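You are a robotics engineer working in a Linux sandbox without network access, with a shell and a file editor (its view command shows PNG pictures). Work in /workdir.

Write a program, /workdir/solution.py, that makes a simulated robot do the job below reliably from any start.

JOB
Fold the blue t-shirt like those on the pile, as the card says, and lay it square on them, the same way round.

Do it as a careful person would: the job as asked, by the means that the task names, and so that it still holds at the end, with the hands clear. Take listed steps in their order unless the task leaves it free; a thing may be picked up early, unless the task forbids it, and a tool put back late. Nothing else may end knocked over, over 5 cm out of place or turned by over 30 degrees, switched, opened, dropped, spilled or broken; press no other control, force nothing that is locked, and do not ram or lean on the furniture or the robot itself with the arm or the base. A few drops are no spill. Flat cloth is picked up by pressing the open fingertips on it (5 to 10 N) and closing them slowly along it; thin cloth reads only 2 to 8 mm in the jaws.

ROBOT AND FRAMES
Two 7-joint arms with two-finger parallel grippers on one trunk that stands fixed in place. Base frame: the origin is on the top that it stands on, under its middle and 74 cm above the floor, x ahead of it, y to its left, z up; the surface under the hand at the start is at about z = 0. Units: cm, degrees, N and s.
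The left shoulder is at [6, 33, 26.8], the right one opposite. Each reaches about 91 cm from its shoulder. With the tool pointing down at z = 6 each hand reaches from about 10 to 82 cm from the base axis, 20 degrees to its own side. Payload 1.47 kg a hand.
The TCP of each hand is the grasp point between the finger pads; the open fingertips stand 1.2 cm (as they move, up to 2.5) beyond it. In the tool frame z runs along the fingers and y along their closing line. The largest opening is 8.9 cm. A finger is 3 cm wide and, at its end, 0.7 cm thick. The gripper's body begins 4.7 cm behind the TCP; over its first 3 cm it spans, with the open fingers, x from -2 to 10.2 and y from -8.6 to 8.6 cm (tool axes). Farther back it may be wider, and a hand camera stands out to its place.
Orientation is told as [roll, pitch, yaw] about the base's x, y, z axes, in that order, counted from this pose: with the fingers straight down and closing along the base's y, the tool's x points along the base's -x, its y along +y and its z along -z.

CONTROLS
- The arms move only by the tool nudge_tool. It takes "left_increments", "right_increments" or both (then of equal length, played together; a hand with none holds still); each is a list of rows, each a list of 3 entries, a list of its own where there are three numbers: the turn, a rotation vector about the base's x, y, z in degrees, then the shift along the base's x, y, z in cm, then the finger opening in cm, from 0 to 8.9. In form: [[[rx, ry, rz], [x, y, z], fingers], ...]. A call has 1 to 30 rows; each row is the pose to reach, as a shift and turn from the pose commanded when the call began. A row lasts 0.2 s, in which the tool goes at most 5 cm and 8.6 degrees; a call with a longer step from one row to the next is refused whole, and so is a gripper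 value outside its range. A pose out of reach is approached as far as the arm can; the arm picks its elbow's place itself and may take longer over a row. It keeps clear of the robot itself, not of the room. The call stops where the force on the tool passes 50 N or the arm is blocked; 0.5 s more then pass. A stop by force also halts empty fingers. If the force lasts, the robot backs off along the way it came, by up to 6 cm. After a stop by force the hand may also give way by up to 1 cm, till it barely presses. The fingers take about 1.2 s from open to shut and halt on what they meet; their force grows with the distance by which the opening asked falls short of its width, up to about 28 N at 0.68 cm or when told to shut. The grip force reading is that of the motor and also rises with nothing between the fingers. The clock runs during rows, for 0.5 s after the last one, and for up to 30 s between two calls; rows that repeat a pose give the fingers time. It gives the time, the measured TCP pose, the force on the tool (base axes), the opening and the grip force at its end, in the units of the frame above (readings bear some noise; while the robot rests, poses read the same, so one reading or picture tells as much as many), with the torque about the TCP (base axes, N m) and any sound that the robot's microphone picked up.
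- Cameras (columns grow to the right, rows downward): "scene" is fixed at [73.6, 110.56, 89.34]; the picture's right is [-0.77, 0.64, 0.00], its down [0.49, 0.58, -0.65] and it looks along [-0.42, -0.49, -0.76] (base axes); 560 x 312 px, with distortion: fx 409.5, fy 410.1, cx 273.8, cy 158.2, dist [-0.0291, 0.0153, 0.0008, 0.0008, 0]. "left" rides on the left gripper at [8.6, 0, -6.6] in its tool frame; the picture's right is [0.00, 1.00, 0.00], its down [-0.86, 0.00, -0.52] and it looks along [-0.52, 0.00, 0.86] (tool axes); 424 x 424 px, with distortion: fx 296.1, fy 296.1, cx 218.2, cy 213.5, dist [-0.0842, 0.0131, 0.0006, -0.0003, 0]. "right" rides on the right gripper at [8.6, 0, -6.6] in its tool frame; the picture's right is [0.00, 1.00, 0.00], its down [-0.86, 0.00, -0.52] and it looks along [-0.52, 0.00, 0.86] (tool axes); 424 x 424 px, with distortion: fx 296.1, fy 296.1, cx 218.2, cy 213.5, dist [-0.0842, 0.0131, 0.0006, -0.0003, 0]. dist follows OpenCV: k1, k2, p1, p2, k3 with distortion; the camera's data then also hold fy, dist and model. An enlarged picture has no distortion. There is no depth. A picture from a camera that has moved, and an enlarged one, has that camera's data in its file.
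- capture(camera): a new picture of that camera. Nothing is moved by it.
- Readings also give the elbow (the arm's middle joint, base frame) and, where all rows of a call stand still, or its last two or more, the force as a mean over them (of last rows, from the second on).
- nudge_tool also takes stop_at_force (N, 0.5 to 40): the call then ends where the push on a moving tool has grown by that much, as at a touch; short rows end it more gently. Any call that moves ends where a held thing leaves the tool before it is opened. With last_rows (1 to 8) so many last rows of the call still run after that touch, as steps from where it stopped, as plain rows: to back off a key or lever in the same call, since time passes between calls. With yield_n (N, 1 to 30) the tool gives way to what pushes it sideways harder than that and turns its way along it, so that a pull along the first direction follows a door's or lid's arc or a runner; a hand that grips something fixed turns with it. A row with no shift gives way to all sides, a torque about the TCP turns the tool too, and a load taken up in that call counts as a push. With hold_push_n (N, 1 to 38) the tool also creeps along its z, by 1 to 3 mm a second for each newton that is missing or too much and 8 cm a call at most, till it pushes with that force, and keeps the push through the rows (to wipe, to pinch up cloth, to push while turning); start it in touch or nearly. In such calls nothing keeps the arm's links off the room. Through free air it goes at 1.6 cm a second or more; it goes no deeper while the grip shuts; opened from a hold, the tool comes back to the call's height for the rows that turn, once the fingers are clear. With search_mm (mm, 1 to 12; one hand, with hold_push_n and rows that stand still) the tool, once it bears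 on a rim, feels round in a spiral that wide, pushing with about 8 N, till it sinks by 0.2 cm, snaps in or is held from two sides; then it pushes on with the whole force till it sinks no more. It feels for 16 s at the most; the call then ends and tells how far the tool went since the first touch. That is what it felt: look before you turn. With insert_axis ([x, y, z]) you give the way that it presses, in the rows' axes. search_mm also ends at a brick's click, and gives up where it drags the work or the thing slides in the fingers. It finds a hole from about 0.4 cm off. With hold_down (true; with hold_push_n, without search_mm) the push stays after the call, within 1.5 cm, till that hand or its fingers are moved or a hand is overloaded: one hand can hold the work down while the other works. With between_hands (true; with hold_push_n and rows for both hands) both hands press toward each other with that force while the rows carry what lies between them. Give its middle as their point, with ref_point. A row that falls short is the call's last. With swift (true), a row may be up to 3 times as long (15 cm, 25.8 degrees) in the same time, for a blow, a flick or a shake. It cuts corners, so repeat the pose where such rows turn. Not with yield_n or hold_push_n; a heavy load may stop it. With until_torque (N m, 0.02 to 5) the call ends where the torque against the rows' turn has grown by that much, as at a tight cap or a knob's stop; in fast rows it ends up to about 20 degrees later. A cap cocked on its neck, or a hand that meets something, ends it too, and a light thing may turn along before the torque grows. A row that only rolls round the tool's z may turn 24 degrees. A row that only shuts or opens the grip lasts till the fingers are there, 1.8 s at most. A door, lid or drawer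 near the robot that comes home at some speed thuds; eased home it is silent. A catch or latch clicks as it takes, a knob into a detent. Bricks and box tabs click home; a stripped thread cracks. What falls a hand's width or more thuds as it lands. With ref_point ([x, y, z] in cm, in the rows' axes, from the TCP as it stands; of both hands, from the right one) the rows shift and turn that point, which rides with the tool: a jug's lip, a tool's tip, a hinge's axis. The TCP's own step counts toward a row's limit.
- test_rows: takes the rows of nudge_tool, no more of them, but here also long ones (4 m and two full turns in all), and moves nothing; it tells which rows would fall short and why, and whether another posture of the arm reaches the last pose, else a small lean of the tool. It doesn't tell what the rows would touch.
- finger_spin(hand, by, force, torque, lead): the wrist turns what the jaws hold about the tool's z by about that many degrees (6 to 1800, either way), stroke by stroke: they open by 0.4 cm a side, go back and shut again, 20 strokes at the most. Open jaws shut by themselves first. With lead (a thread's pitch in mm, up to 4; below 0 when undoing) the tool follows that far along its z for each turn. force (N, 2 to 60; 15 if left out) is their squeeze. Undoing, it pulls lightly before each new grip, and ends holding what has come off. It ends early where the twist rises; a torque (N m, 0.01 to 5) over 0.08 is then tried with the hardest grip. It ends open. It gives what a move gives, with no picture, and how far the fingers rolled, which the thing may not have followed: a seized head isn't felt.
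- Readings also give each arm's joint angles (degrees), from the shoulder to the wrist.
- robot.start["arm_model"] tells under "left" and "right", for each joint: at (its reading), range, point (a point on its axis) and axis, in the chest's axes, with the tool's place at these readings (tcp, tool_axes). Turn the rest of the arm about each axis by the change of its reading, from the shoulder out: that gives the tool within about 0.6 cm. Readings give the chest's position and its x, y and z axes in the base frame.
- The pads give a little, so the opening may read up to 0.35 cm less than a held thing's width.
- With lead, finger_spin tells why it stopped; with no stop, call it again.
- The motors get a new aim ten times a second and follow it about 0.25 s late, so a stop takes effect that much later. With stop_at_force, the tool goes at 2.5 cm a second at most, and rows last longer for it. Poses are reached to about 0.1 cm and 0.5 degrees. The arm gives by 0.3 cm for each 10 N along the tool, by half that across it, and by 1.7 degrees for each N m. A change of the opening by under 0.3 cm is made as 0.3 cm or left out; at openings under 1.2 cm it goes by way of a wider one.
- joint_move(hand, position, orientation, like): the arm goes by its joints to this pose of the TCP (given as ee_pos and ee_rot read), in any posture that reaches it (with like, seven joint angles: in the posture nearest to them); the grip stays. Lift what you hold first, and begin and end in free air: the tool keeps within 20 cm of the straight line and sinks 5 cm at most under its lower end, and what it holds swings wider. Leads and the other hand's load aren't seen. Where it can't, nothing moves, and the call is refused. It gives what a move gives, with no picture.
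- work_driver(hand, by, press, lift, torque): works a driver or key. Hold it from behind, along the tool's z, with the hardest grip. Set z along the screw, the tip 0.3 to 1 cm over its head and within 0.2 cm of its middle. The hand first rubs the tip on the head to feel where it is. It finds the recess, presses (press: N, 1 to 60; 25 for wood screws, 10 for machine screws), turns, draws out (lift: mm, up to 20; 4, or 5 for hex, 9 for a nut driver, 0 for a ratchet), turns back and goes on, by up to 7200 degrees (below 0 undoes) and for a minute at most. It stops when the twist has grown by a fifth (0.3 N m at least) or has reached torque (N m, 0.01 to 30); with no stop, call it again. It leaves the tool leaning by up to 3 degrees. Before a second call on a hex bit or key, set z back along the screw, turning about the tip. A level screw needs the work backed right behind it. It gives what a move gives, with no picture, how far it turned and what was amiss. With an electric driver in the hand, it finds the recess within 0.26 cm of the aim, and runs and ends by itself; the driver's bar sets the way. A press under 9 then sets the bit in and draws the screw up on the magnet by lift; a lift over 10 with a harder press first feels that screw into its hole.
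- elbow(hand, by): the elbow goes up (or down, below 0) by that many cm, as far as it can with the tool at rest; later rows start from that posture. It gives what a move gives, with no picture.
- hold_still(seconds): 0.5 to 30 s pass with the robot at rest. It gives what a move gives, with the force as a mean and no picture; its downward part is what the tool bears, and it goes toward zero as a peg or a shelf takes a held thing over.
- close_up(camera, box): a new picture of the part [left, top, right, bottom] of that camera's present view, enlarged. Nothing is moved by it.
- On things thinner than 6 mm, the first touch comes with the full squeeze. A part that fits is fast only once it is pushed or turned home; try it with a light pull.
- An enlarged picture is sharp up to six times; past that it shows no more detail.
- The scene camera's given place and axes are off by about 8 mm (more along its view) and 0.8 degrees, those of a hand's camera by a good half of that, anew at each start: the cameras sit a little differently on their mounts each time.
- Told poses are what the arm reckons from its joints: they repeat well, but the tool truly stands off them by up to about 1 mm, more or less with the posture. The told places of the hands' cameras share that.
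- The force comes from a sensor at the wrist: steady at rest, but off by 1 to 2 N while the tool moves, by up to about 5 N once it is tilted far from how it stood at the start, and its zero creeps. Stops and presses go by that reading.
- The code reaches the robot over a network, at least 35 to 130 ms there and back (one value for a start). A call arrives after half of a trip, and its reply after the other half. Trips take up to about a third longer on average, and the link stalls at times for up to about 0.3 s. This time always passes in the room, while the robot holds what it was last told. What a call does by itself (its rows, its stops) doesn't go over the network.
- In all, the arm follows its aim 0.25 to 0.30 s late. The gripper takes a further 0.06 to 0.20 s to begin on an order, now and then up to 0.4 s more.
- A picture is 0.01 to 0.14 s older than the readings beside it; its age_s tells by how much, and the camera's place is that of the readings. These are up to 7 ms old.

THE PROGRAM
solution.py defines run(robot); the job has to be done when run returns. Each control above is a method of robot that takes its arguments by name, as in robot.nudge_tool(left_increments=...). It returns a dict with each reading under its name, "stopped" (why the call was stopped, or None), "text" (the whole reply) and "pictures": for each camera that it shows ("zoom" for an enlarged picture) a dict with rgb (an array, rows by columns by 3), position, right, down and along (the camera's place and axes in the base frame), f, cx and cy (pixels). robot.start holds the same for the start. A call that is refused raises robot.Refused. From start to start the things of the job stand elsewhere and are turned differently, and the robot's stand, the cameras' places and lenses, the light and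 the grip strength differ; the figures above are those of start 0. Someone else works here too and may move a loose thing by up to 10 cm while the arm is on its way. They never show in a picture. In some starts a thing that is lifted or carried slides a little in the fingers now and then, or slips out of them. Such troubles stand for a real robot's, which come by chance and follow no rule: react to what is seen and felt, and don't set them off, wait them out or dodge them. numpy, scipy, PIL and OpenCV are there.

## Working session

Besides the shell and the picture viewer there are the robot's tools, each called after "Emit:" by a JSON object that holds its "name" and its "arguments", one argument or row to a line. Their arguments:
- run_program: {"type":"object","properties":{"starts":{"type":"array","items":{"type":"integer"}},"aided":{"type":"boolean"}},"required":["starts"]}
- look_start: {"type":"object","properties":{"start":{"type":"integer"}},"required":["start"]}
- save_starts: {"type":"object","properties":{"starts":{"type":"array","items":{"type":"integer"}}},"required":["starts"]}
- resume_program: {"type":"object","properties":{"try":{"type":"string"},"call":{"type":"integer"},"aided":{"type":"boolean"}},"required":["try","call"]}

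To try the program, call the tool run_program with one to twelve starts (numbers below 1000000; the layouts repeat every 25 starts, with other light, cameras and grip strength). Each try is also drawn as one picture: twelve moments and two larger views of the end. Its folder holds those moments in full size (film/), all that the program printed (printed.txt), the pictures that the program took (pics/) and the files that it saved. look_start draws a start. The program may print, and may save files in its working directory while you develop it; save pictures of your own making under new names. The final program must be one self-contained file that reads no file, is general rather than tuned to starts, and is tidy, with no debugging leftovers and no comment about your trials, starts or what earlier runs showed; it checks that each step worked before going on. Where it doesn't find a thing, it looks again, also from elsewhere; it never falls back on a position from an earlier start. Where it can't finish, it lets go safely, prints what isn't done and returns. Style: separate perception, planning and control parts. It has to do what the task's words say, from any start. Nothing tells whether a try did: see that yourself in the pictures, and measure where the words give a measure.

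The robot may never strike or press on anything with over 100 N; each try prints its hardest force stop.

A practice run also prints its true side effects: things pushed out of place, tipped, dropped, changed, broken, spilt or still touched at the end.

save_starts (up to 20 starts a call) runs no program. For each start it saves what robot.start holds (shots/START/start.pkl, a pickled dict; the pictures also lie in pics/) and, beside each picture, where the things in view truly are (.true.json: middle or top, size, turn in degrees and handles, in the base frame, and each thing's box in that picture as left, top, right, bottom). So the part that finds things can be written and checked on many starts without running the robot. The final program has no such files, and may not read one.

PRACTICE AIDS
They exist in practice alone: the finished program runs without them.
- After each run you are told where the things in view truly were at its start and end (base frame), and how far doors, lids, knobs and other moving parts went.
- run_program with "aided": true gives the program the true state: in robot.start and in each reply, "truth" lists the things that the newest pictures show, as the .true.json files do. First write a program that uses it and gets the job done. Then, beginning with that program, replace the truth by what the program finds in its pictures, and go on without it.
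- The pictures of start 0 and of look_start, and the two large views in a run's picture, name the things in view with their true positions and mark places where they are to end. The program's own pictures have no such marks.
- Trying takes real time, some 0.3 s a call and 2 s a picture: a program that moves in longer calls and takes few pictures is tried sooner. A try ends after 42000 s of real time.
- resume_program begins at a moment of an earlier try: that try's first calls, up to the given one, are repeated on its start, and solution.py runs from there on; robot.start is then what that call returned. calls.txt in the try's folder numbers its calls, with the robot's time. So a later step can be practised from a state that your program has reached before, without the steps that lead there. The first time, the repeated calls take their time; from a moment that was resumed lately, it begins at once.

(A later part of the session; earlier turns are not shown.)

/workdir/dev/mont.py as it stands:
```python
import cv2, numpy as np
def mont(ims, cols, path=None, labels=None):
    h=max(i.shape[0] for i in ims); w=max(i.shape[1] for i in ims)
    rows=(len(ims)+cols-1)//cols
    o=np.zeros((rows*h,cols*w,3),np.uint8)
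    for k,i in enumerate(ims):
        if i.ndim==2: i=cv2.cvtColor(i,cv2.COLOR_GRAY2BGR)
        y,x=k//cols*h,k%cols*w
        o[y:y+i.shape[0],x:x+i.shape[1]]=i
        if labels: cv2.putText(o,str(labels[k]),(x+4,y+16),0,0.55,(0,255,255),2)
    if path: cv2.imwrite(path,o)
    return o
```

View /workdir/v/top.png

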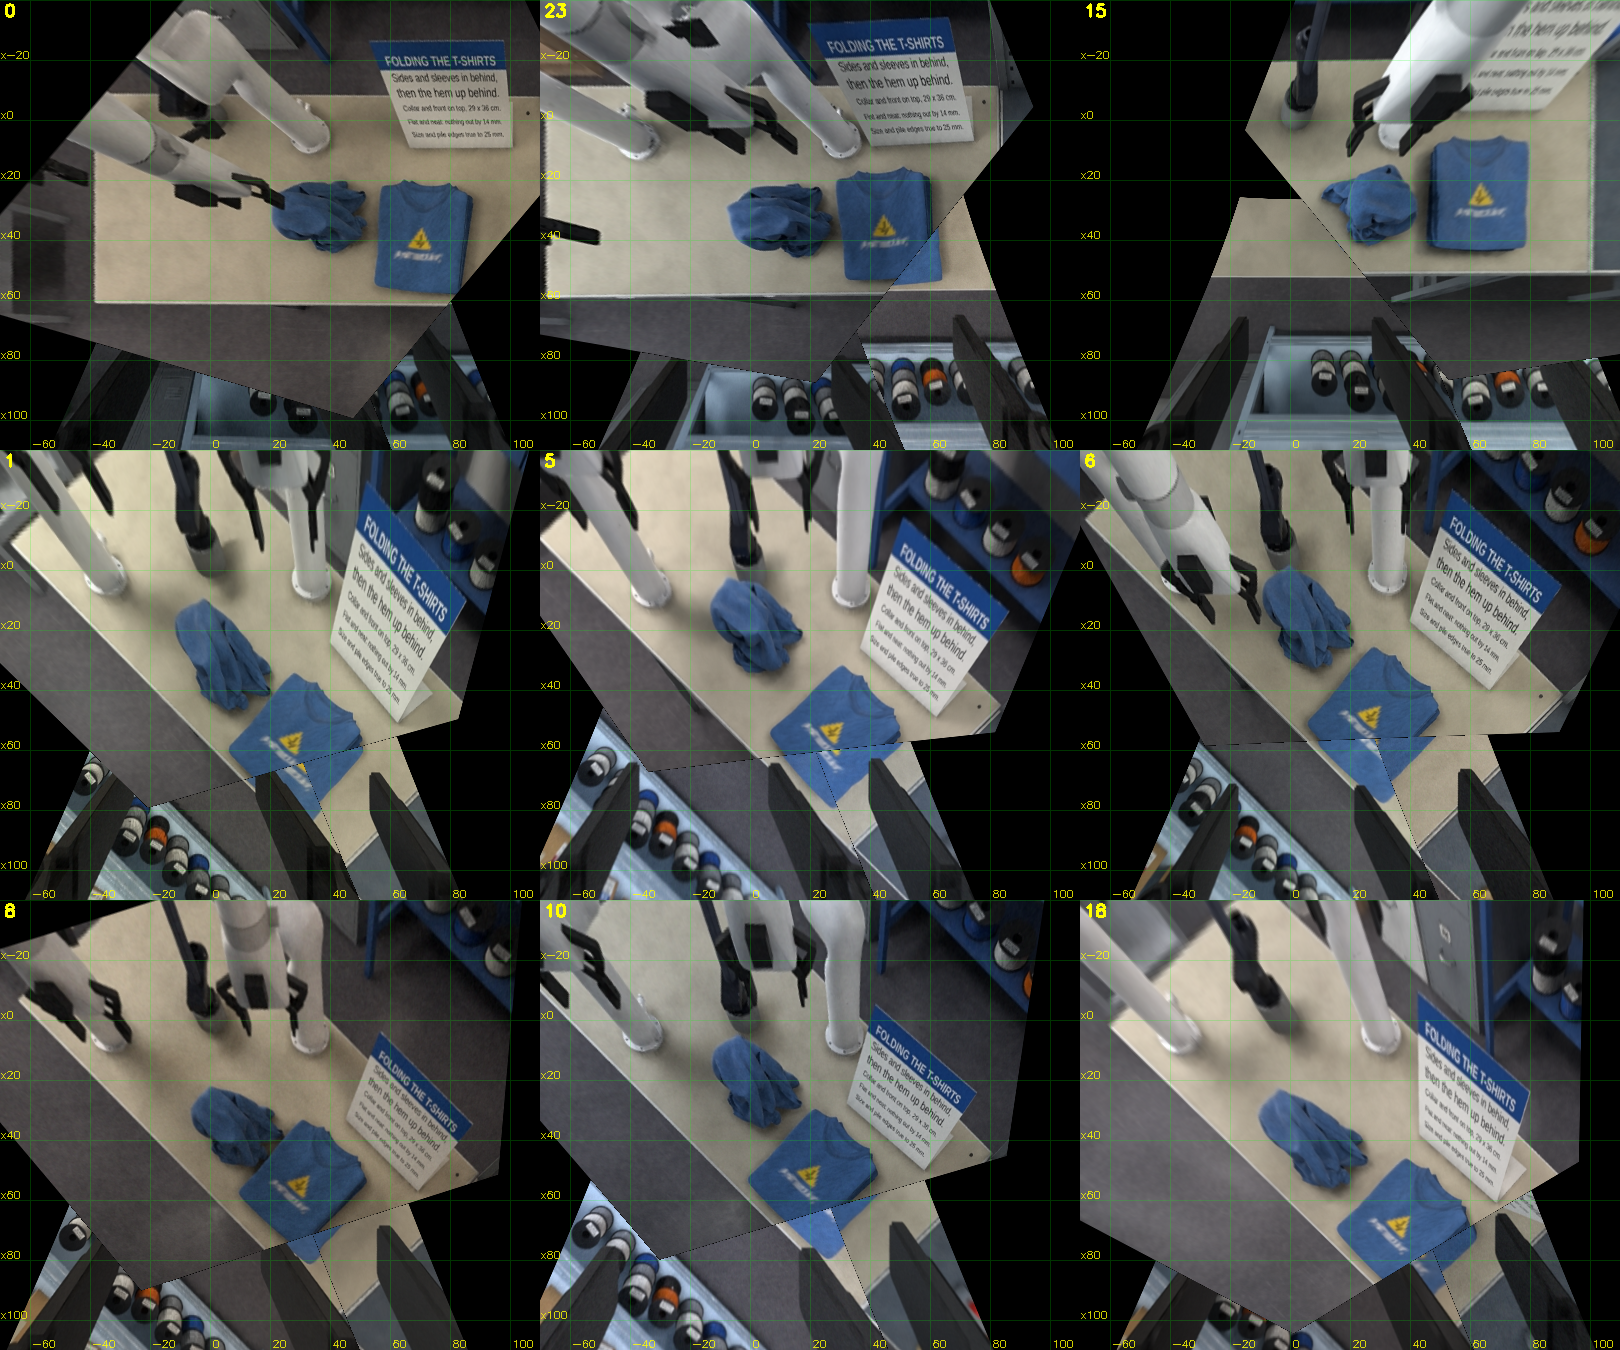

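```bash
cd /workdir; cat > dev/lib0.py <<'E'
import time, pickle, json
import numpy as np, cv2
from scipy.spatial.transform import Rotation as Rot
DOWN=np.diag([-1.,1.,-1.])
def rpy(r,p,y): return Rot.from_euler('xyz',[r,p,y],degrees=True)
class Bot:
    def __init__(s,robot):
        s.r=robot; s.st=robot.start; s.grip={h:(8.9 if s.st[h+'_opening']>8 else (0 if s.st[h+'_opening']<2 else s.st[h+'_opening'])) for h in('left','right')}; s.t0=time.time(); s.n=0
        s.truth=robot.start.get('truth')
    def call(s,name,**k):
        t=time.time(); r=getattr(s.r,name)(**k); s.n+=1
        if 'left_ee_pos' in r: s.st=r
        if r.get('truth'): s.truth=r['truth']
        st=s.st
        print(f"#{s.n} {name} real {time.time()-t:.1f} clock {st['clock']} stop {r.get('stopped')} pics {list(r.get('pictures',{}))}", *[f"| {h[0]} {st[h+'_ee_pos']} {st[h+'_ee_rot']} F{st[h+'_wrist_force']} o{st[h+'_opening']}" for h in('left','right')] if name not in('capture','close_up') else '')
        return r
    def shirt(s):
        for t in s.truth or []:
            if t['name']=='blue t-shirt': return t
    def pos(s,h): return np.array(s.st[h+'_ee_pos'],float)
    def rot(s,h): return rpy(*s.st[h+'_ee_rot'])
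    def move(s,*ways,step=4.8,turn=8.3,**kw):
        """ways: dicts hand -> (pos, rot, grip); optional 'n'"""
        hands=[h for h in('left','right') if any(h in w for w in ways)]
        cur={h:(s.pos(h),s.rot(h),s.grip[h]) for h in hands}; path={h:[] for h in hands}
        for w in ways:
            tg={}
            for h in hands:
                p,r,g=w.get(h,(None,None,None))
                tg[h]=(cur[h][0] if p is None else np.array(p,float),cur[h][1] if r is None else r,cur[h][2] if g is None else g)
            n=max([w.get('n',1)]+[int(np.ceil(max(np.linalg.norm(tg[h][0]-cur[h][0])/w.get('step',step),np.degrees((tg[h][1]*cur[h][1].inv()).magnitude())/turn))) for h in hands])
            for h in hands:
                rv=(tg[h][1]*cur[h][1].inv()).as_rotvec()
                for i in range(1,n+1):
                    f=i/n; path[h].append((cur[h][0]*(1-f)+tg[h][0]*f,Rot.from_rotvec(rv*f)*cur[h][1],cur[h][2]*(1-f)+tg[h][2]*f))
            cur=tg
        N=len(path[hands[0]])
        base={h:(s.pos(h),s.rot(h)) for h in hands}
        for a in range(0,N,30):
            k={h+'_increments':[[(r*base[h][1].inv()).as_rotvec(degrees=True).tolist(),(p-base[h][0]).tolist(),float(np.clip(g,0,8.9))] for p,r,g in path[h][a:a+30]] for h in hands}
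            r=s.call('nudge_tool',**k,**kw)
            for h in hands:
                e=path[h][min(a+30,N)-1]; base[h]=e[:2]; s.grip[h]=e[2]
            if r['stopped']: break
        return r
    def cap(s,c): return s.call('capture',camera=c)['pictures'][c]
    def zoom(s,c,box): return s.call('close_up',camera=c,box=box)['pictures']['zoom']
    def pinch(s,h,xy,yaw,z=3,open=4,push=7,above=15):
        s.move({h:([*xy,above],rpy(0,0,yaw),open)},{h:([*xy,z+2],None,None)})
        s.move({h:([*xy,0],None,None),'step':0.5},stop_at_force=4)
        return s.move({h:(None,None,None),'n':2},{h:(None,None,0),'n':8},{h:(None,None,0),'n':2},hold_push_n=push)
E
cat > dev/e1.py <<'E'
def run(robot):
    b=Bot(robot); T=b.shirt(); print(T)
    c=T['centre']
    r=b.move({'left':([c[0]+5,c[1],32],rpy(0,31,0),None),'right':([30,-35,35],None,None)})
    print(r['text']); print(list(r))
    b.cap('left'); b.zoom('left',[62,62,362,362]); b.cap('scene')
    b.zoom('scene',[150,130,290,245])
    p=np.array(T['own_corners'][3][:2]); d=np.array(c[:2])-p; d/=np.linalg.norm(d)
    r=b.pinch('left',p+d*1.5,np.degrees(np.arctan2(d[1],d[0])))
    print(r['text'])
    b.move({'left':([35,8,55],None,None)})
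    b.cap('scene'); print(b.shirt()); b.cap('left')
    r=b.call('hold_still',seconds=1); print(r['text'])
    b.move({'right':([40,-40,35],rpy(0,-50,90),None)})
    b.cap('right'); print(b.shirt())
E
cat dev/lib0.py dev/e1.py > solution.py
```

```text
(no output)
```

Emit:
{"name": "run_program", "arguments": {
  "starts": [1],
  "aided": true
}}

```text
start 1: the program ran to its end; ended at 19 s after 15 calls; force stops 0; side effects: none; picture: runs/003_start1/film.png
truly, at the start (base frame, cm): blue t-shirt middle [35.7, 6.8, 4.3], its own corners (two of the hem, then the upper outer ends) [[37.7, 3.7, 0.3], [35.7, -1.3, 0.2], [27.2, 8.9, 0.1], [43.2, 18.0, 0.1]], the middle of its top edge [36.2, 6.9, 0.9], 14% lying open; folded blue t-shirt middle [58.9, 29.1, 2.9], turned 49.0 degrees; folded blue t-shirt middle [57.9, 30.5, 0.9], turned 47.0 degrees; folding card middle [33.6, 55.8, 10.7], turned 41.0 degrees
truly, at the end (base frame, cm): blue t-shirt middle [35.7, 6.8, 4.3], its own corners (two of the hem, then the upper outer ends) [[37.7, 3.7, 0.3], [35.7, -1.3, 0.2], [27.2, 8.9, 0.1], [43.2, 18.0, 0.1]], the middle of its top edge [36.2, 6.9, 0.9], 14% lying open
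0, 0.0, 0.0]
right_wrist_force: [-0.1, 0.2, 0.1]
right_mean force: [-0.06, 0.18, 0.05]
right_moment: [-0.03, -0.01, 0.0]
right_opening: 8.88
right_grasp_force: 0.0
right_joint angles: [30.1, -50.5, -19.6, 133.7, -15.1, 94.9, -164.0]
right_elbow: [-9.99, -44.31, 49.29]
left joints allow a turn about the tool's z of: [0.0, -350.0]
chest position: [-0.01, 0.01, 26.81]
chest axes: [[1.0, 0.0, 0.0], [0.0, 1.0, 0.0], [0.0, 0.0, 1.0]]
#10 nudge_tool real 1.3 clock 13.8 stop None pics [] | l [35.95, 9.05, 48.61] [-7.9, 8.6, -86.9] F[0.2, -0.2, 0.1] o0.0 | r [30.08, -34.89, 35.0] [0.0, 0.0, 0.0] F[0.0, 0.2, 0.1] o8.88
#11 capture real 0.5 clock 13.8 stop None pics ['scene']
{'name': 'blue t-shirt', 'centre': [35.7, 6.8, 4.3], 'corners': [[20.9, 4.3, 0.6], [34.6, -4.5, 6.9], [50.0, 7.4, 2.5], [36.0, 20.3, 1.2]], 'top_z': 11.4, 'own_corners': [[37.7, 3.7, 0.3], [35.7, -1.3, 0.2], [27.2, 8.9, 0.1], [43.2, 18.0, 0.1]], 'lies_open': 0.14, 'neck': [36.2, 6.9, 0.9]}
#12 capture real 0.4 clock 13.8 stop None pics ['left']
#13 hold_still real 0.8 clock 15.6 stop None pics [] | l [35.99, 9.06, 48.57] [-7.9, 8.6, -86.9] F[0.3, -0.2, 0.0] o0.0 | r [30.08, -34.89, 35.01] [0.0, 0.0, 0.0] F[-0.1, 0.2, 0.1] o8.88
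clock: 15.6
left_ee_pos: [35.99, 9.06, 48.57]
left_ee_rot: [-7.9, 8.6, -86.9]
left_wrist_force: [0.3, -0.2, 0.0]
left_mean force: [0.26, -0.09, -0.06]
left_moment: [0.04, 0.04, -0.01]
left_opening: 0.0
left_grasp_force: 21.8
left_joint angles: [176.4, -58.3, -43.8, 61.6, -59.8, 151.0, -174.7]
left_elbow: [29.11, 30.8, 45.42]
right_ee_pos: [30.08, -34.89, 35.01]
right_ee_rot: [0.0, 0.0, 0.0]
right_wrist_force: [-0.1, 0.2, 0.1]
right_mean force: [-0.04, 0.18, 0.05]
right_moment: [-0.03, -0.02, -0.01]
right_opening: 8.88
right_grasp_force: 0.1
right_joint angles: [30.1, -50.5, -19.6, 133.7, -15.1, 94.9, -164.0]
right_elbow: [-9.99, -44.31, 49.29]
chest position: [-0.01, 0.01, 26.81]
chest axes: [[1.0, 0.0, 0.0], [0.0, 1.0, 0.0], [0.0, 0.0, 1.0]]
#14 nudge_tool real 1.8 clock 18.8 stop None pics [] | l [35.99, 9.06, 48.57] [-7.9, 8.6, -86.9] F[0.4, 0.0, -0.1] o0.0 | r [36.48, -38.37, 35.11] [11.2, -33.2, 53.4] F[-0.1, 0.1, 0.2] o8.88
#15 capture real 0.9 clock 18.8 stop None pics ['right']
{'name': 'blue t-shirt', 'centre': [35.7, 6.8, 4.3], 'corners': [[20.9, 4.3, 0.6], [34.6, -4.5, 6.9], [50.0, 7.4, 2.5], [36.0, 20.3, 1.2]], 'top_z': 11.4, 'own_corners': [[37.7, 3.7, 0.3], [35.7, -1.3, 0.2], [27.2, 8.9, 0.1], [43.2, 18.0, 0.1]], 'lies_open': 0.14, 'neck': [36.2, 6.9, 0.9]}
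```

```bash
cd /workdir; ls -R runs/003_start1; grep '^#' runs/003_start1/printed.txt; cat runs/003_start1/calls.txt | cut -c1-200; grep -n -i -v -E '^(#|left_|right_|chest|clock)' runs/003_start1/printed.txt | cut -c1-400
```

```text
runs/003_start1:
calls.txt
film
film.png
pics
printed.txt
solution.py

runs/003_start1/film:
00_0s.png
01_3s.png
02_3s.png
03_8s.png
04_8s.png
05_14s.png
06_14s.png
07_14s.png
08_14s.png
09_19s.png
10_19s.png
11_19s.png

runs/003_start1/pics:
000_left.json
000_left.png
000_right.json
000_right.png
000_scene.json
000_scene.png
002_left.json
002_left.png
003_zoom.json
003_zoom.png
004_scene.json
004_scene.png
005_zoom.json
005_zoom.png
013_scene.json
013_scene.png
014_left.json
014_left.png
017_right.json
017_right.png
#1 nudge_tool real 1.4 clock 2.8 stop None pics [] | l [40.66, 6.97, 31.99] [0.0, 30.8, 0.2] F[0.0, 0.2, -0.1] o8.88 | r [30.08, -34.89, 35.02] [0.0, 0.0, 0.0] F[0.3, 0.3, -0.3] o8.88
#2 capture real 0.4 clock 2.8 stop None pics ['left']
#3 close_up real 0.3 clock 2.8 stop None pics ['zoom']
#4 capture real 0.5 clock 2.8 stop None pics ['scene']
#5 close_up real 0.3 clock 2.8 stop None pics ['zoom']
#6 nudge_tool real 1.8 clock 7.1 stop None pics [] | l [41.82, 13.63, 20.2] [-7.6, 8.4, -87.5] F[0.2, 0.3, -0.2] o5.24 | r [30.08, -34.89, 35.01] [0.0, -0.1, 0.0] F[-0.1, 0.1, 0.1] o8.88
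#7 nudge_tool real 0.7 clock 8.4 stop None pics [] | l [41.67, 13.74, 19.26] [-7.9, 8.4, -87.6] F[0.2, 0.0, -0.2] o3.97 | r [30.08, -34.89, 35.01] [0.0, -0.1, 0.0] F[0.0, 0.1, 0.1] o8.88
#8 nudge_tool real 0.8 clock 9.7 stop None pics [] | l [41.52, 13.82, 18.38] [-7.8, 8.4, -87.1] F[-0.1, 0.3, -0.1] o3.97 | r [30.08, -34.89, 35.01] [0.0, 0.0, 0.0] F[0.0, 0.2, 0.1] o8.88
#9 nudge_tool real 0.8 clock 11.3 stop None pics [] | l [41.22, 13.99, 17.46] [-7.9, 8.6, -86.9] F[0.1, 0.2, 0.1] o2.97 | r [30.08, -34.88, 35.01] [0.0, 0.0, 0.0] F[-0.1, 0.2, 0.1] o8.88
#10 nudge_tool real 1.3 clock 13.8 stop None pics [] | l [35.95, 9.05, 48.61] [-7.9, 8.6, -86.9] F[0.2, -0.2, 0.1] o0.0 | r [30.08, -34.89, 35.0] [0.0, 0.0, 0.0] F[0.0, 0.2, 0.1] o8.88
#11 capture real 0.5 clock 13.8 stop None pics ['scene']
#12 capture real 0.4 clock 13.8 stop None pics ['left']
#13 hold_still real 0.8 clock 15.6 stop None pics [] | l [35.99, 9.06, 48.57] [-7.9, 8.6, -86.9] F[0.3, -0.2, 0.0] o0.0 | r [30.08, -34.89, 35.01] [0.0, 0.0, 0.0] F[-0.1, 0.2, 0.1] o8.88
#14 nudge_tool real 1.8 clock 18.8 stop None pics [] | l [35.99, 9.06, 48.57] [-7.9, 8.6, -86.9] F[0.4, 0.0, -0.1] o0.0 | r [36.48, -38.37, 35.11] [11.2, -33.2, 53.4] F[-0.1, 0.1, 0.2] o8.88
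#15 capture real 0.9 clock 18.8 stop None pics ['right']
1 2.8 s nudge_tool
2 2.9 s capture
3 3.0 s close_up
4 3.1 s capture
5 3.3 s close_up
6 7.1 s nudge_tool
7 8.4 s nudge_tool
8 9.7 s nudge_tool
9 11.3 s nudge_tool
10 13.8 s nudge_tool
11 13.9 s capture
12 14.0 s capture
13 15.6 s hold_still
14 18.8 s nudge_tool
15 18.9 s capture
1:{'name': 'blue t-shirt', 'centre': [35.7, 6.8, 4.3], 'corners': [[20.9, 4.3, 0.6], [34.6, -4.5, 6.9], [50.0, 7.4, 2.5], [36.0, 20.3, 1.2]], 'top_z': 11.4, 'own_corners': [[37.7, 3.7, 0.3], [35.7, -1.3, 0.2], [27.2, 8.9, 0.1], [43.2, 18.0, 0.1]], 'lies_open': 0.14, 'neck': [36.2, 6.9, 0.9]}
20:left joints allow a turn about the tool's z of: [90.0, -310.0]
21:right joints allow a turn about the tool's z of: [360.0, -90.0]
24:['stopped', 'text', 'clock', 'left_ee_pos', 'left_ee_rot', 'left_wrist_force', 'left_moment', 'left_opening', 'left_grasp_force', 'left_joint angles', 'left_elbow', 'right_ee_pos', 'right_ee_rot', 'right_wrist_force', 'right_moment', 'right_opening', 'right_grasp_force', 'right_joint angles', 'right_elbow', "left joints allow a turn about the tool's z of", "right joints allow a turn about the t
43:left hand out of reach, approached as far as the arm can: row 4 (row 4: joint 2, 7 at its end (1 is at the shoulder); short by 0.0 cm and 0.0 degrees)
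53:left joints allow a turn about the tool's z of: [0.0, -350.0]
58:{'name': 'blue t-shirt', 'centre': [35.7, 6.8, 4.3], 'corners': [[20.9, 4.3, 0.6], [34.6, -4.5, 6.9], [50.0, 7.4, 2.5], [36.0, 20.3, 1.2]], 'top_z': 11.4, 'own_corners': [[37.7, 3.7, 0.3], [35.7, -1.3, 0.2], [27.2, 8.9, 0.1], [43.2, 18.0, 0.1]], 'lies_open': 0.14, 'neck': [36.2, 6.9, 0.9]}
84:{'name': 'blue t-shirt', 'centre': [35.7, 6.8, 4.3], 'corners': [[20.9, 4.3, 0.6], [34.6, -4.5, 6.9], [50.0, 7.4, 2.5], [36.0, 20.3, 1.2]], 'top_z': 11.4, 'own_corners': [[37.7, 3.7, 0.3], [35.7, -1.3, 0.2], [27.2, 8.9, 0.1], [43.2, 18.0, 0.1]], 'lies_open': 0.14, 'neck': [36.2, 6.9, 0.9]}
```

View /workdir/runs/003_start1/film.png

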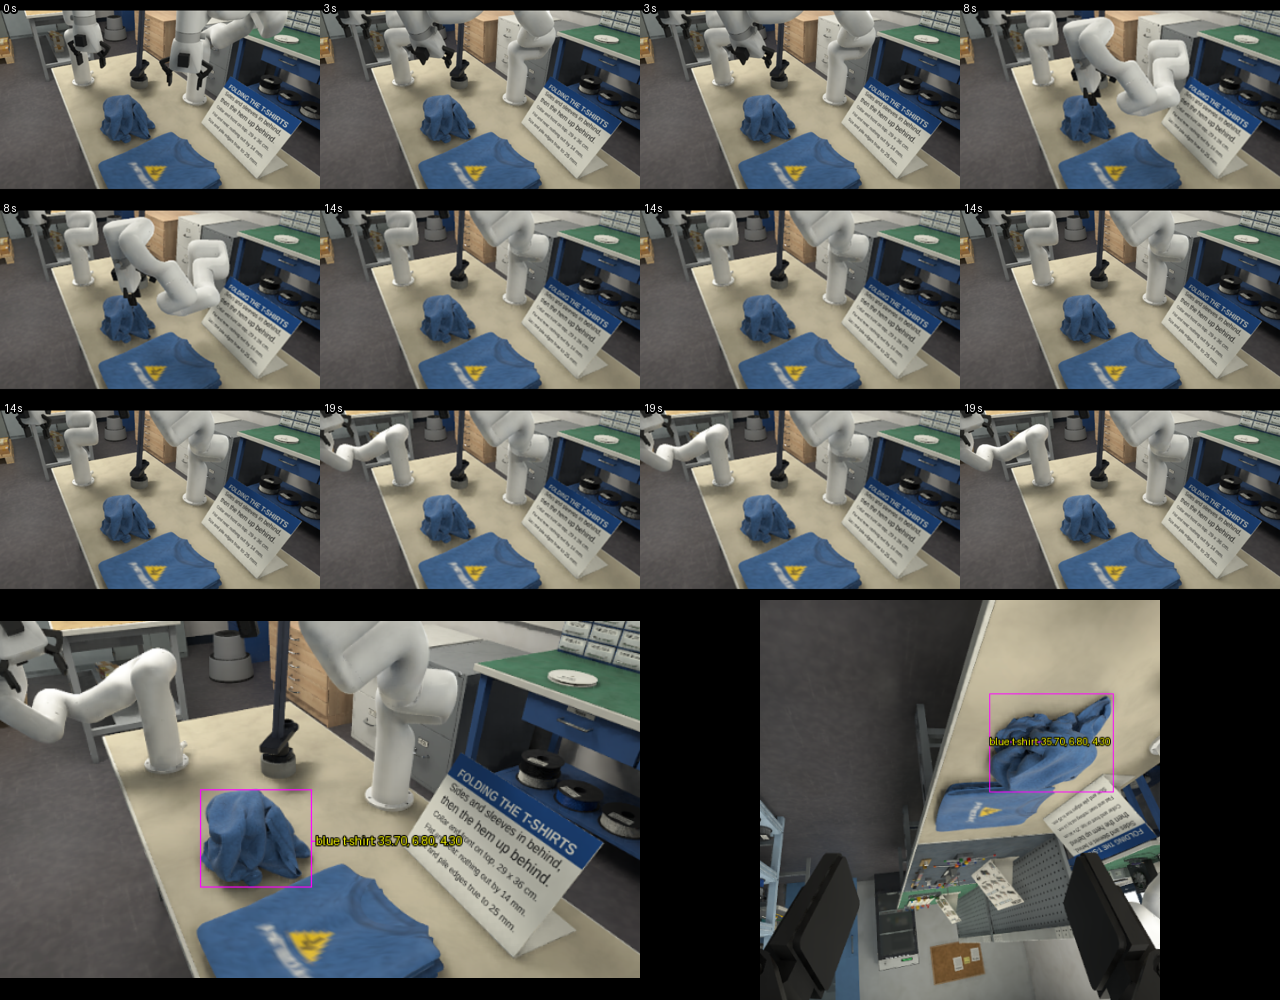

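```bash
cd /workdir; python -c "
import sys; sys.path.insert(0,'dev')
from mont import *
P='runs/003_start1/pics/'
ims=[cv2.imread(P+f) for f in ['003_zoom.png','005_zoom.png','002_left.png']]
print([i.shape for i in ims])
mont(ims,3,'v/a.png')
"; cat runs/003_start1/pics/003_zoom.json; sed -n 2,24p runs/003_start1/printed.txt | cut -c1-300
python -c "
import pickle
for i in range(25):
    d=pickle.load(open(f'shots/{i}/start.pkl','rb'))
    print(i,d['left_joint angles'],d['right_joint angles'],d['left_ee_rot'],d['right_ee_rot'])
"
```

```text
[(424, 424, 3), (312, 560, 3), (424, 424, 3)]
{"position": [36.74, 7.03, 42.05], "right": [-0.0048, 1.0, 0.0009], "down": [1.0, 0.0048, 0.0059], "along": [0.0059, 0.0009, -1.0], "f": 399.7, "cx": 220.9, "cy": 214.4, "age_s": 0.084}#1 nudge_tool real 1.4 clock 2.8 stop None pics [] | l [40.66, 6.97, 31.99] [0.0, 30.8, 0.2] F[0.0, 0.2, -0.1] o8.88 | r [30.08, -34.89, 35.02] [0.0, 0.0, 0.0] F[0.3, 0.3, -0.3] o8.88
clock: 2.8
left_ee_pos: [40.66, 6.97, 31.99]
left_ee_rot: [0.0, 30.8, 0.2]
left_wrist_force: [0.0, 0.2, -0.1]
left_moment: [-0.02, 0.0, 0.03]
left_opening: 8.88
left_grasp_force: 0.1
left_joint angles: [151.2, -37.9, -97.6, 84.7, -12.4, 107.9, -123.9]
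left_elbow: [24.82, 37.39, 49.5]
right_ee_pos: [30.08, -34.89, 35.02]
right_ee_rot: [0.0, 0.0, 0.0]
right_wrist_force: [0.3, 0.3, -0.3]
right_moment: [-0.04, 0.03, 0.0]
right_opening: 8.88
right_grasp_force: 0.0
right_joint angles: [30.1, -50.5, -19.6, 133.7, -15.1, 94.9, -164.0]
right_elbow: [-9.99, -44.31, 49.29]
left joints allow a turn about the tool's z of: [90.0, -310.0]
right joints allow a turn about the tool's z of: [360.0, -90.0]
chest position: [-0.01, 0.01, 26.81]
chest axes: [[1.0, 0.0, 0.0], [0.0, 1.0, 0.0], [0.0, 0.0, 1.0]]
['stopped', 'text', 'clock', 'left_ee_pos', 'left_ee_rot', 'left_wrist_force', 'left_moment', 'left_opening', 'left_grasp_force', 'left_joint angles', 'left_elbow', 'right_ee_pos', 'right_ee_rot', 'right_wrist_force', 'right_moment', 'right_opening', 'right_grasp_force', 'right_joint angles', 'right
0 [-55.2, -18.3, 29.3, 120.0, 9.1, 76.2, 150.7] [45.7, 4.7, 3.8, 96.9, -0.4, 78.4, -130.5] [0.0, 0.0, 0.0] [0.0, 0.0, 0.0]
1 [83.2, -55.3, -56.0, 126.1, -43.0, 92.1, -138.8] [35.7, -8.4, 5.0, 115.1, 0.7, 73.2, -139.7] [0.0, 0.0, 0.0] [0.0, 0.0, 0.0]
2 [-42.6, -34.6, 27.0, 133.0, 15.3, 79.1, 157.1] [35.7, -9.2, 4.4, 112.2, 0.8, 76.9, -140.1] [-0.1, 0.0, 0.0] [0.1, 0.0, -0.1]
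3 [-55.5, -30.2, 32.7, 116.6, 15.8, 89.5, 153.4] [28.1, 8.2, 12.1, 96.3, -1.8, 75.7, -139.5] [0.0, 0.0, 0.0] [0.0, 0.0, 0.0]
4 [-59.5, -22.7, 23.8, 116.3, 9.0, 84.7, 141.8] [43.7, 5.0, 6.0, 100.8, -0.6, 74.2, -130.1] [0.0, 0.0, 0.0] [0.0, -0.1, 0.0]
5 [64.3, -33.4, -26.8, 127.4, -14.5, 83.3, -136.8] [61.5, -28.0, -23.9, 123.6, -11.1, 82.6, -138.3] [0.1, 0.0, 0.0] [-0.1, 0.1, -0.1]
6 [50.0, -44.8, -29.3, 131.7, -20.2, 89.4, -151.7] [28.3, 8.3, 11.8, 99.2, -1.7, 72.7, -139.6] [0.1, 0.1, -0.2] [0.0, 0.0, 0.0]
7 [59.7, -33.9, -37.7, 117.0, -20.0, 91.0, -153.3] [36.3, -7.9, 4.5, 117.2, 0.6, 70.7, -139.4] [0.1, 0.0, 0.0] [0.0, 0.0, 0.0]
8 [34.2, -35.1, -18.0, 127.8, -10.2, 86.0, -160.0] [43.0, -12.3, -3.9, 110.8, -0.8, 81.4, -140.6] [0.0, 0.0, 0.0] [0.0, 0.0, -0.1]
9 [34.1, -36.8, -18.6, 128.7, -11.0, 86.7, -160.3] [36.8, -7.9, 4.0, 115.6, 0.6, 72.3, -139.3] [0.0, 0.1, 0.0] [0.0, 0.0, 0.0]
10 [52.6, -38.2, -19.1, 127.4, -11.7, 89.3, -142.5] [58.3, -23.6, -20.1, 113.9, -7.9, 88.4, -140.0] [0.0, 0.0, 0.0] [0.0, 0.0, 0.0]
11 [-66.1, -22.3, 34.7, 116.3, 12.6, 82.4, 145.0] [47.4, 9.1, 4.2, 82.2, -0.5, 88.8, -128.5] [0.0, -0.1, 0.1] [0.1, 0.1, 0.0]
12 [-49.1, -34.9, 23.3, 120.3, 13.0, 92.4, 150.8] [42.0, 0.4, 4.0, 93.6, 0.0, 86.0, -133.9] [0.0, 0.1, 0.0] [0.0, 0.0, 0.0]
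13 [-48.7, -28.3, 25.7, 124.5, 12.0, 81.6, 152.4] [26.9, 5.3, 11.1, 95.0, -1.0, 79.8, -141.9] [0.0, 0.0, 0.0] [0.0, 0.0, 0.0]
14 [-40.0, -36.4, 18.5, 130.1, 10.9, 85.1, 154.3] [28.0, 5.3, 9.9, 96.6, -0.9, 78.2, -142.0] [0.0, 0.1, 0.2] [0.0, 0.0, 0.0]
15 [-51.3, -18.8, 11.9, 111.9, 3.8, 86.5, 139.7] [43.5, 5.8, 6.9, 99.2, -0.7, 75.0, -129.5] [0.0, 0.0, 0.0] [0.1, 0.0, 0.0]
16 [-91.7, -64.4, 44.0, 126.2, 40.5, 105.5, 123.9] [27.5, 6.2, 10.4, 86.0, -1.0, 88.1, -142.2] [0.1, 0.0, 0.0] [0.0, 0.2, 0.1]
17 [-61.7, -20.6, 29.6, 121.7, 10.3, 76.5, 143.9] [33.6, 11.6, 8.7, 84.1, -1.8, 84.6, -137.7] [0.0, -0.1, 0.0] [0.0, 0.0, 0.0]
18 [-55.9, -29.9, 26.1, 125.0, 12.9, 82.5, 145.2] [42.2, 3.2, 6.0, 91.8, -0.3, 85.1, -131.8] [-0.1, 0.0, -0.1] [0.0, 0.0, -0.1]
19 [-61.6, -20.2, 33.6, 121.6, 11.4, 75.7, 147.5] [43.3, 2.4, 4.4, 106.2, -0.2, 71.6, -132.3] [0.0, 0.0, 0.0] [-0.1, 0.1, 0.0]
20 [-51.1, -27.2, 40.2, 126.1, 17.7, 75.8, 161.5] [38.8, -12.0, -0.1, 117.6, 0.0, 74.3, -141.1] [0.1, -0.1, 0.1] [0.1, -0.1, -0.1]
21 [-56.8, -28.2, 26.2, 124.0, 12.2, 81.8, 145.0] [42.3, 19.0, 5.0, 81.5, -1.6, 79.5, -132.7] [0.0, 0.0, 0.0] [0.0, 0.0, 0.0]
22 [57.4, -39.8, -40.8, 128.8, -24.9, 84.0, -153.5] [30.7, 10.5, 11.3, 92.9, -2.1, 76.8, -137.8] [0.0, 0.0, 0.0] [0.0, 0.0, 0.0]
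23 [-41.3, -30.9, 12.9, 126.0, 6.6, 84.4, 149.0] [27.5, 18.6, 13.2, 81.4, -4.2, 80.5, -139.3] [0.0, 0.0, -0.1] [0.1, 0.0, 0.0]
24 [-72.3, -17.7, 42.0, 117.2, 12.1, 76.5, 145.5] [30.9, 4.9, 6.4, 101.7, -0.6, 73.4, -142.5] [0.0, 0.0, 0.0] [0.0, 0.0, -0.1]
```

View /workdir/v/a.png

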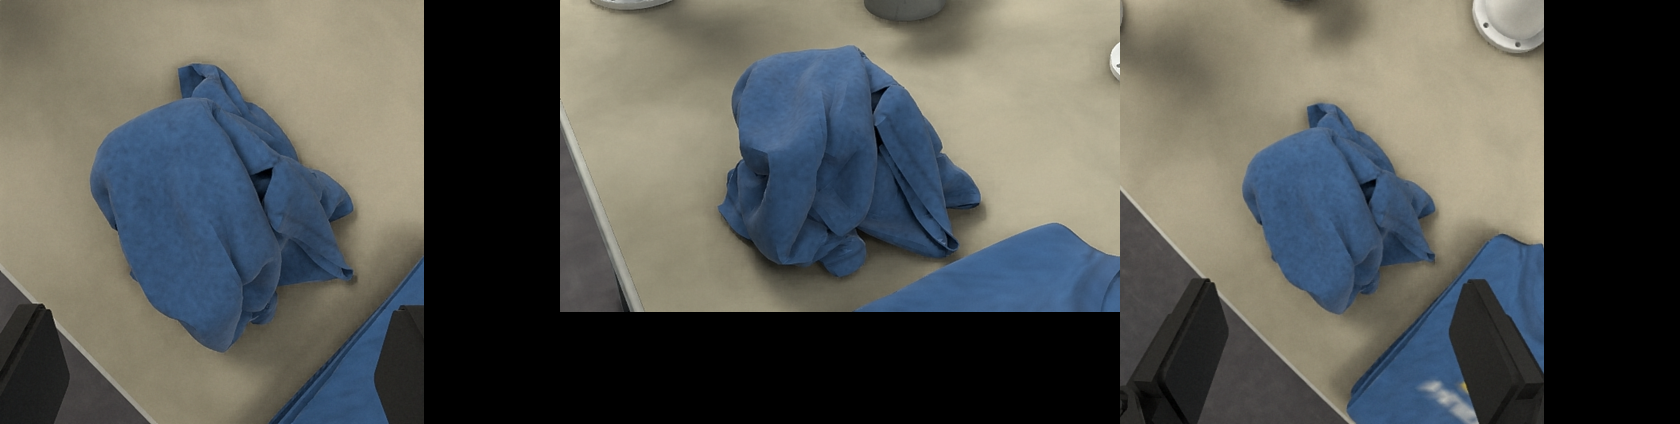

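```bash
cd /workdir; cat >> dev/lib0.py <<'E'
    def jmove(s,h,p,r):
        K=Kin(s.r.start,h) if 'arm_model' in s.r.start else Kin(MODEL,h)
        q,e=K.ik(np.array(p,float),r)
        return s.call('joint_move',hand=h,position=[float(x) for x in p],orientation=r.as_euler('xyz',degrees=True).tolist(),like=q.tolist())
class Kin:
    def __init__(s,start,h):
        m=start['arm_model'][h]; s.at=np.array(m['at']); s.rng=np.array(m['range']); o=np.array(start['chest position'])
        s.pt=np.array(m['point'])+o; s.ax=np.array(m['axis']); s.ax/=np.linalg.norm(s.ax,axis=1)[:,None]
        s.tcp=np.array(m['tcp'])+o; s.R=np.array(m['tool_axes']).T; s.sign=s.ax[0,2]
    def fk(s,q):
        R=np.eye(3); t=np.zeros(3); P=[];A=[]
        Rs=Rot.from_rotvec(s.ax*np.radians(q-s.at)[:,None]).as_matrix()
        for i in range(7):
            P.append(R@s.pt[i]+t); A.append(R@s.ax[i])
            t=t+R@(s.pt[i]-Rs[i]@s.pt[i]); R=R@Rs[i]
        return R@s.tcp+t,R@s.R,np.array(P),np.array(A)
    def ik(s,p,r,q=None):
        Rt=r.as_matrix()@DOWN
        if q is None:
            w=p-Rt[:,2]*24.7-s.pt[0]; q=np.array([s.sign*np.degrees(np.arctan2(w[1],w[0])),0,0,95,0,80,0.])
        q=np.array(q,float)
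        for it in range(60):
            x,R,P,A=s.fk(q); e=np.r_[p-x,20*Rot.from_matrix(Rt@R.T).as_rotvec()]
            if np.linalg.norm(e)<0.02 and it>5: break
            J=np.r_[np.cross(A,x-P).T,20*A.T]; J[:,2]*=0.3
            d=J.T@np.linalg.solve(J@J.T+np.eye(6),e); d[2]*=0.3; d=np.degrees(d)
            q=np.clip(q+d*min(1,20/(abs(d).max()+1e-9)),s.rng[:,0]+3,s.rng[:,1]-3)
        return q,np.linalg.norm(e)
E
python - <<'E'
import pickle
d=pickle.load(open('shots/0/start.pkl','rb'))
open('dev/lib0.py','a').write('MODEL='+repr({k:d[k] for k in('arm_model','chest position')})+'\n')
import sys; sys.path.insert(0,'dev')
from lib0 import *
np.set_printoptions(precision=1,suppress=True)
K=Kin(d,'left'); print(K.fk(np.array([151.2, -37.9, -97.6, 84.7, -12.4, 107.9, -123.9]))[0]); print(K.fk(np.zeros(7)))
for h,p in(('left',[40,20,30]),('right',[40,-20,30])):
    K=Kin(d,h); print(K.ik(np.array(p),rpy(0,0,180)))
print(K.fk(np.zeros(7)))
E
cat > dev/e1.py <<'E'
def run(robot):
    b=Bot(robot); T=b.shirt()
    c=T['centre']
    b.jmove('right',[38,-25,35],rpy(0,0,180))
    b.jmove('left',[40,22,35],rpy(0,0,180))
    p=np.array(T['own_corners'][3][:2]); d=np.array(c[:2])-p; d/=np.linalg.norm(d)
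    r=b.pinch('left',p+d*1.5,np.degrees(np.arctan2(d[1],d[0])))
    b.move({'left':([35,8,55],None,None)})
    b.cap('scene'); print(b.shirt()); b.cap('left')
    r=b.call('hold_still',seconds=1); print(r['left_mean force'])
    b.move({'right':([40,-45,30],rpy(0,-30,180+90),None)})
    b.cap('right'); print(b.shirt())
E
cat dev/lib0.py dev/e1.py > solution.py
```

```text
[40.6  6.9 32. ]
(array([ -4.1,  33. , 115. ]), array([[-1.,  0., -0.],
       [-0., -1.,  0.],
       [-0.,  0.,  1.]]), array([[  6. ,  33. ,  26.8],
       [  6. ,  33. ,  26.8],
       [  6. ,  33. ,  56.1],
       [ 11.2,  33. ,  56.1],
       [  3.5,  33. ,  90.4],
       [  3.5,  33. ,  90.4],
       [ -4.1,  33. , 100.1]]), array([[ 0.,  0., -1.],
       [-0.,  1.,  0.],
       [ 0., -0., -1.],
       [-0.,  1., -0.],
       [-0., -0., -1.],
       [-0.,  1., -0.],
       [ 0., -0., -1.]]))
(array([ 20.8, -22.4,   0.1, 127.1,   0. ,  75.2,  20.9]), np.float64(1.1029925240951239e-09))
(array([ 20.8, -22.3,   0.1, 127.1,   0. ,  75.2,  20.9]), np.float64(1.0931373575325025e-09))
(array([ -4.1, -33. , 115. ]), array([[-1.,  0., -0.],
       [-0., -1.,  0.],
       [-0.,  0.,  1.]]), array([[  6. , -33. ,  26.8],
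       [  6. , -33. ,  26.8],
       [  6. , -33. ,  56.1],
       [ 11.2, -33. ,  56.1],
       [  3.5, -33. ,  90.4],
       [  3.5, -33. ,  90.4],
       [ -4.1, -33. , 100.1]]), array([[ 0.,  0.,  1.],
       [ 0.,  1.,  0.],
       [ 0., -0.,  1.],
       [-0.,  1., -0.],
       [-0., -0.,  1.],
       [-0.,  1.,  0.],
       [-0.,  0.,  1.]]))
```

Emit:
{"name": "run_program", "arguments": {
  "starts": [1],
  "aided": true
}}

```text
start 1: the program ran to its end; ended at 29 s after 11 calls; force stops 0; side effects: esd tee is still touched; picture: runs/004_start1/film.png
truly, at the start (base frame, cm): blue t-shirt middle [35.7, 6.8, 4.3], its own corners (two of the hem, then the upper outer ends) [[37.7, 3.7, 0.3], [35.7, -1.3, 0.2], [27.2, 8.9, 0.1], [43.2, 18.0, 0.1]], the middle of its top edge [36.2, 6.9, 0.9], 14% lying open; folded blue t-shirt middle [58.9, 29.1, 2.9], turned 49.0 degrees; folded blue t-shirt middle [57.9, 30.5, 0.9], turned 47.0 degrees; folding card middle [33.6, 55.8, 10.7], turned 41.0 degrees
truly, at the end (base frame, cm): blue t-shirt middle [34.7, 6.4, 15.4], its own corners (two of the hem, then the upper outer ends) [[37.7, 4.9, 0.2], [35.7, -1.3, 0.2], [27.2, 8.9, 0.1], [35.7, 9.1, 52.1]], the middle of its top edge [40.0, 9.8, 19.3], 11% lying open
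#1 joint_move real 2.0 clock 3.8 stop None pics [] | l [42.48, 32.36, 28.14] [0.0, 0.0, 0.0] F[0.1, 0.0, 0.0] o8.88 | r [37.96, -25.0, 35.01] [-0.1, -0.1, -179.9] F[0.0, 0.0, 0.0] o8.88
#2 joint_move real 2.0 clock 7.7 stop None pics [] | l [39.97, 22.02, 35.01] [-0.1, -0.2, -179.9] F[0.4, 0.1, -0.1] o8.88 | r [37.98, -24.99, 35.01] [-0.1, 0.0, -179.9] F[0.2, 0.1, -0.1] o8.88
#3 nudge_tool real 5.4 clock 10.3 stop None pics [] | l [42.31, 16.69, 4.93] [0.1, 0.1, -123.9] F[0.0, 0.0, 0.3] o4.0 | r [37.98, -24.99, 35.01] [-0.1, 0.0, -179.9] F[0.0, 0.1, 0.0] o8.88
#4 nudge_tool real 18.8 clock 12.3 stop stopped in row 7 (left hand): the force on the tool changed by as much as was asked; the commanded pose now lies on the row's line, as far along as the tool got pics [] | l [42.51, 16.75, 2.88] [0.2, 0.1, -123.9] F[0.4, -0.3, 2.5] o4.0 | r [37.98, -24.99, 35.01] [-0.1, -0.1, -179.9] F[0.0, 0.1, 0.0] o8.88
#5 nudge_tool real 87.6 clock 20.4 stop None pics [] | l [42.5, 16.76, 2.87] [0.2, 0.2, -124.0] F[-0.2, 0.3, 6.9] o0.43 | r [37.98, -24.99, 35.02] [-0.1, 0.0, -179.9] F[-0.1, 0.0, 0.0] o8.88
#6 nudge_tool real 28.2 clock 23.4 stop None pics [] | l [34.88, 8.03, 54.63] [0.0, 0.2, -123.9] F[0.2, 0.3, -1.3] o0.24 | r [37.98, -24.98, 35.02] [-0.1, 0.0, -179.9] F[0.1, -0.1, 0.0] o8.88
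#7 capture real 1.3 clock 23.4 stop None pics ['scene']
{'name': 'blue t-shirt', 'centre': [34.8, 6.3, 15.4], 'corners': [[21.4, 2.2, 0.9], [42.8, -2.7, 0.6], [47.8, 12.1, 0.4], [34.4, 17.2, 4.0]], 'top_z': 53.5, 'own_corners': [[37.7, 4.9, 0.2], [35.7, -1.3, 0.2], [27.2, 8.9, 0.1], [35.7, 9.1, 52.1]], 'lies_open': 0.11, 'neck': [40.3, 9.4, 19.3]}
#8 capture real 1.3 clock 23.4 stop None pics ['left']
#9 hold_still real 10.9 clock 25.3 stop None pics [] | l [34.9, 8.03, 54.68] [0.2, 0.2, -123.9] F[0.1, 0.3, -1.0] o0.24 | r [37.98, -24.99, 35.01] [-0.1, -0.1, -179.9] F[0.1, -0.1, -0.1] o8.88
[0.12, 0.33, -1.03]
#10 nudge_tool real 22.0 clock 28.3 stop None pics [] | l [34.9, 8.03, 54.68] [0.2, 0.2, -123.9] F[0.0, 0.4, -1.0] o0.24 | r [39.96, -44.95, 29.98] [-0.2, -29.7, -89.7] F[0.2, -0.1, 0.3] o8.88
#11 capture real 2.1 clock 28.3 stop None pics ['right']
{'name': 'blue t-shirt', 'centre': [34.7, 6.4, 15.4], 'corners': [[21.4, 2.2, 0.9], [42.8, -2.7, 0.6], [47.8, 12.1, 0.4], [34.1, 17.4, 3.9]], 'top_z': 53.5, 'own_corners': [[37.7, 4.9, 0.2], [35.7, -1.3, 0.2], [27.2, 8.9, 0.1], [35.7, 9.1, 52.1]], 'lies_open': 0.11, 'neck': [40.0, 9.8, 19.3]}
```

View /workdir/runs/004_start1/film.png

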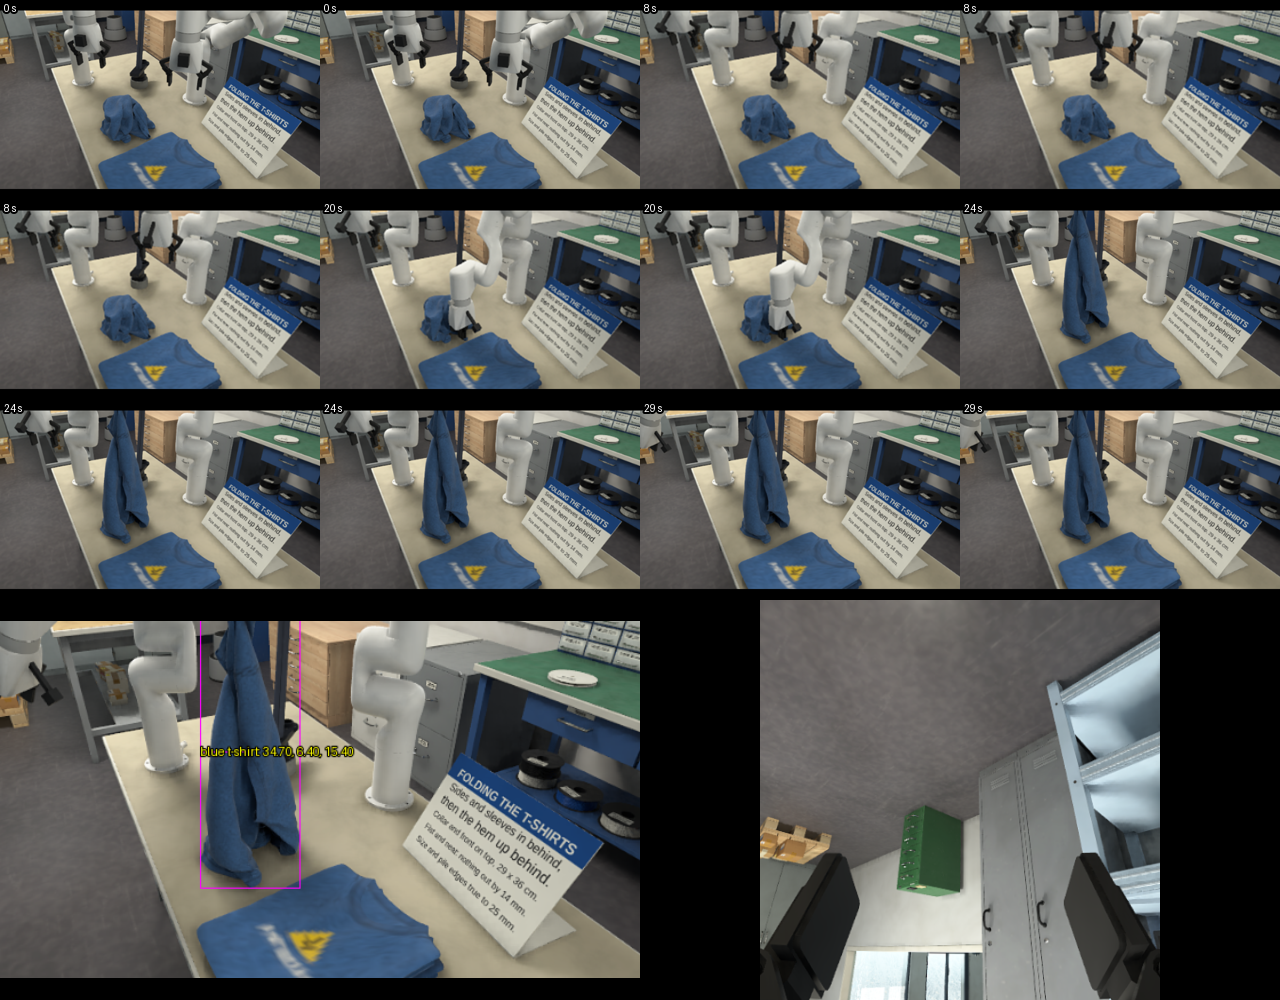

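```bash
cd /workdir; cat > dev/e2.py <<'E'
def run(robot):
    t=time.time()
    b=Bot(robot)
    b.jmove('right',[38,-20,55],rpy(0,31,180+35))
    b.jmove('left',[45,36,58],rpy(0,31,180))
    b.cap('left'); b.cap('right'); b.cap('scene')
    json.dump(dict(t0=t,t1=time.time(),truth=b.truth),open('info.json','w'))
E
sed -i 's/^        print(f"#{s.n}/        log(f"#{s.n}/' dev/lib0.py
cat >> dev/lib0.py <<'E'
def log(*a): print(*a,file=open('log.txt','a'))
E
cat dev/lib0.py dev/e2.py > solution.py
```

```text
(no output)
```

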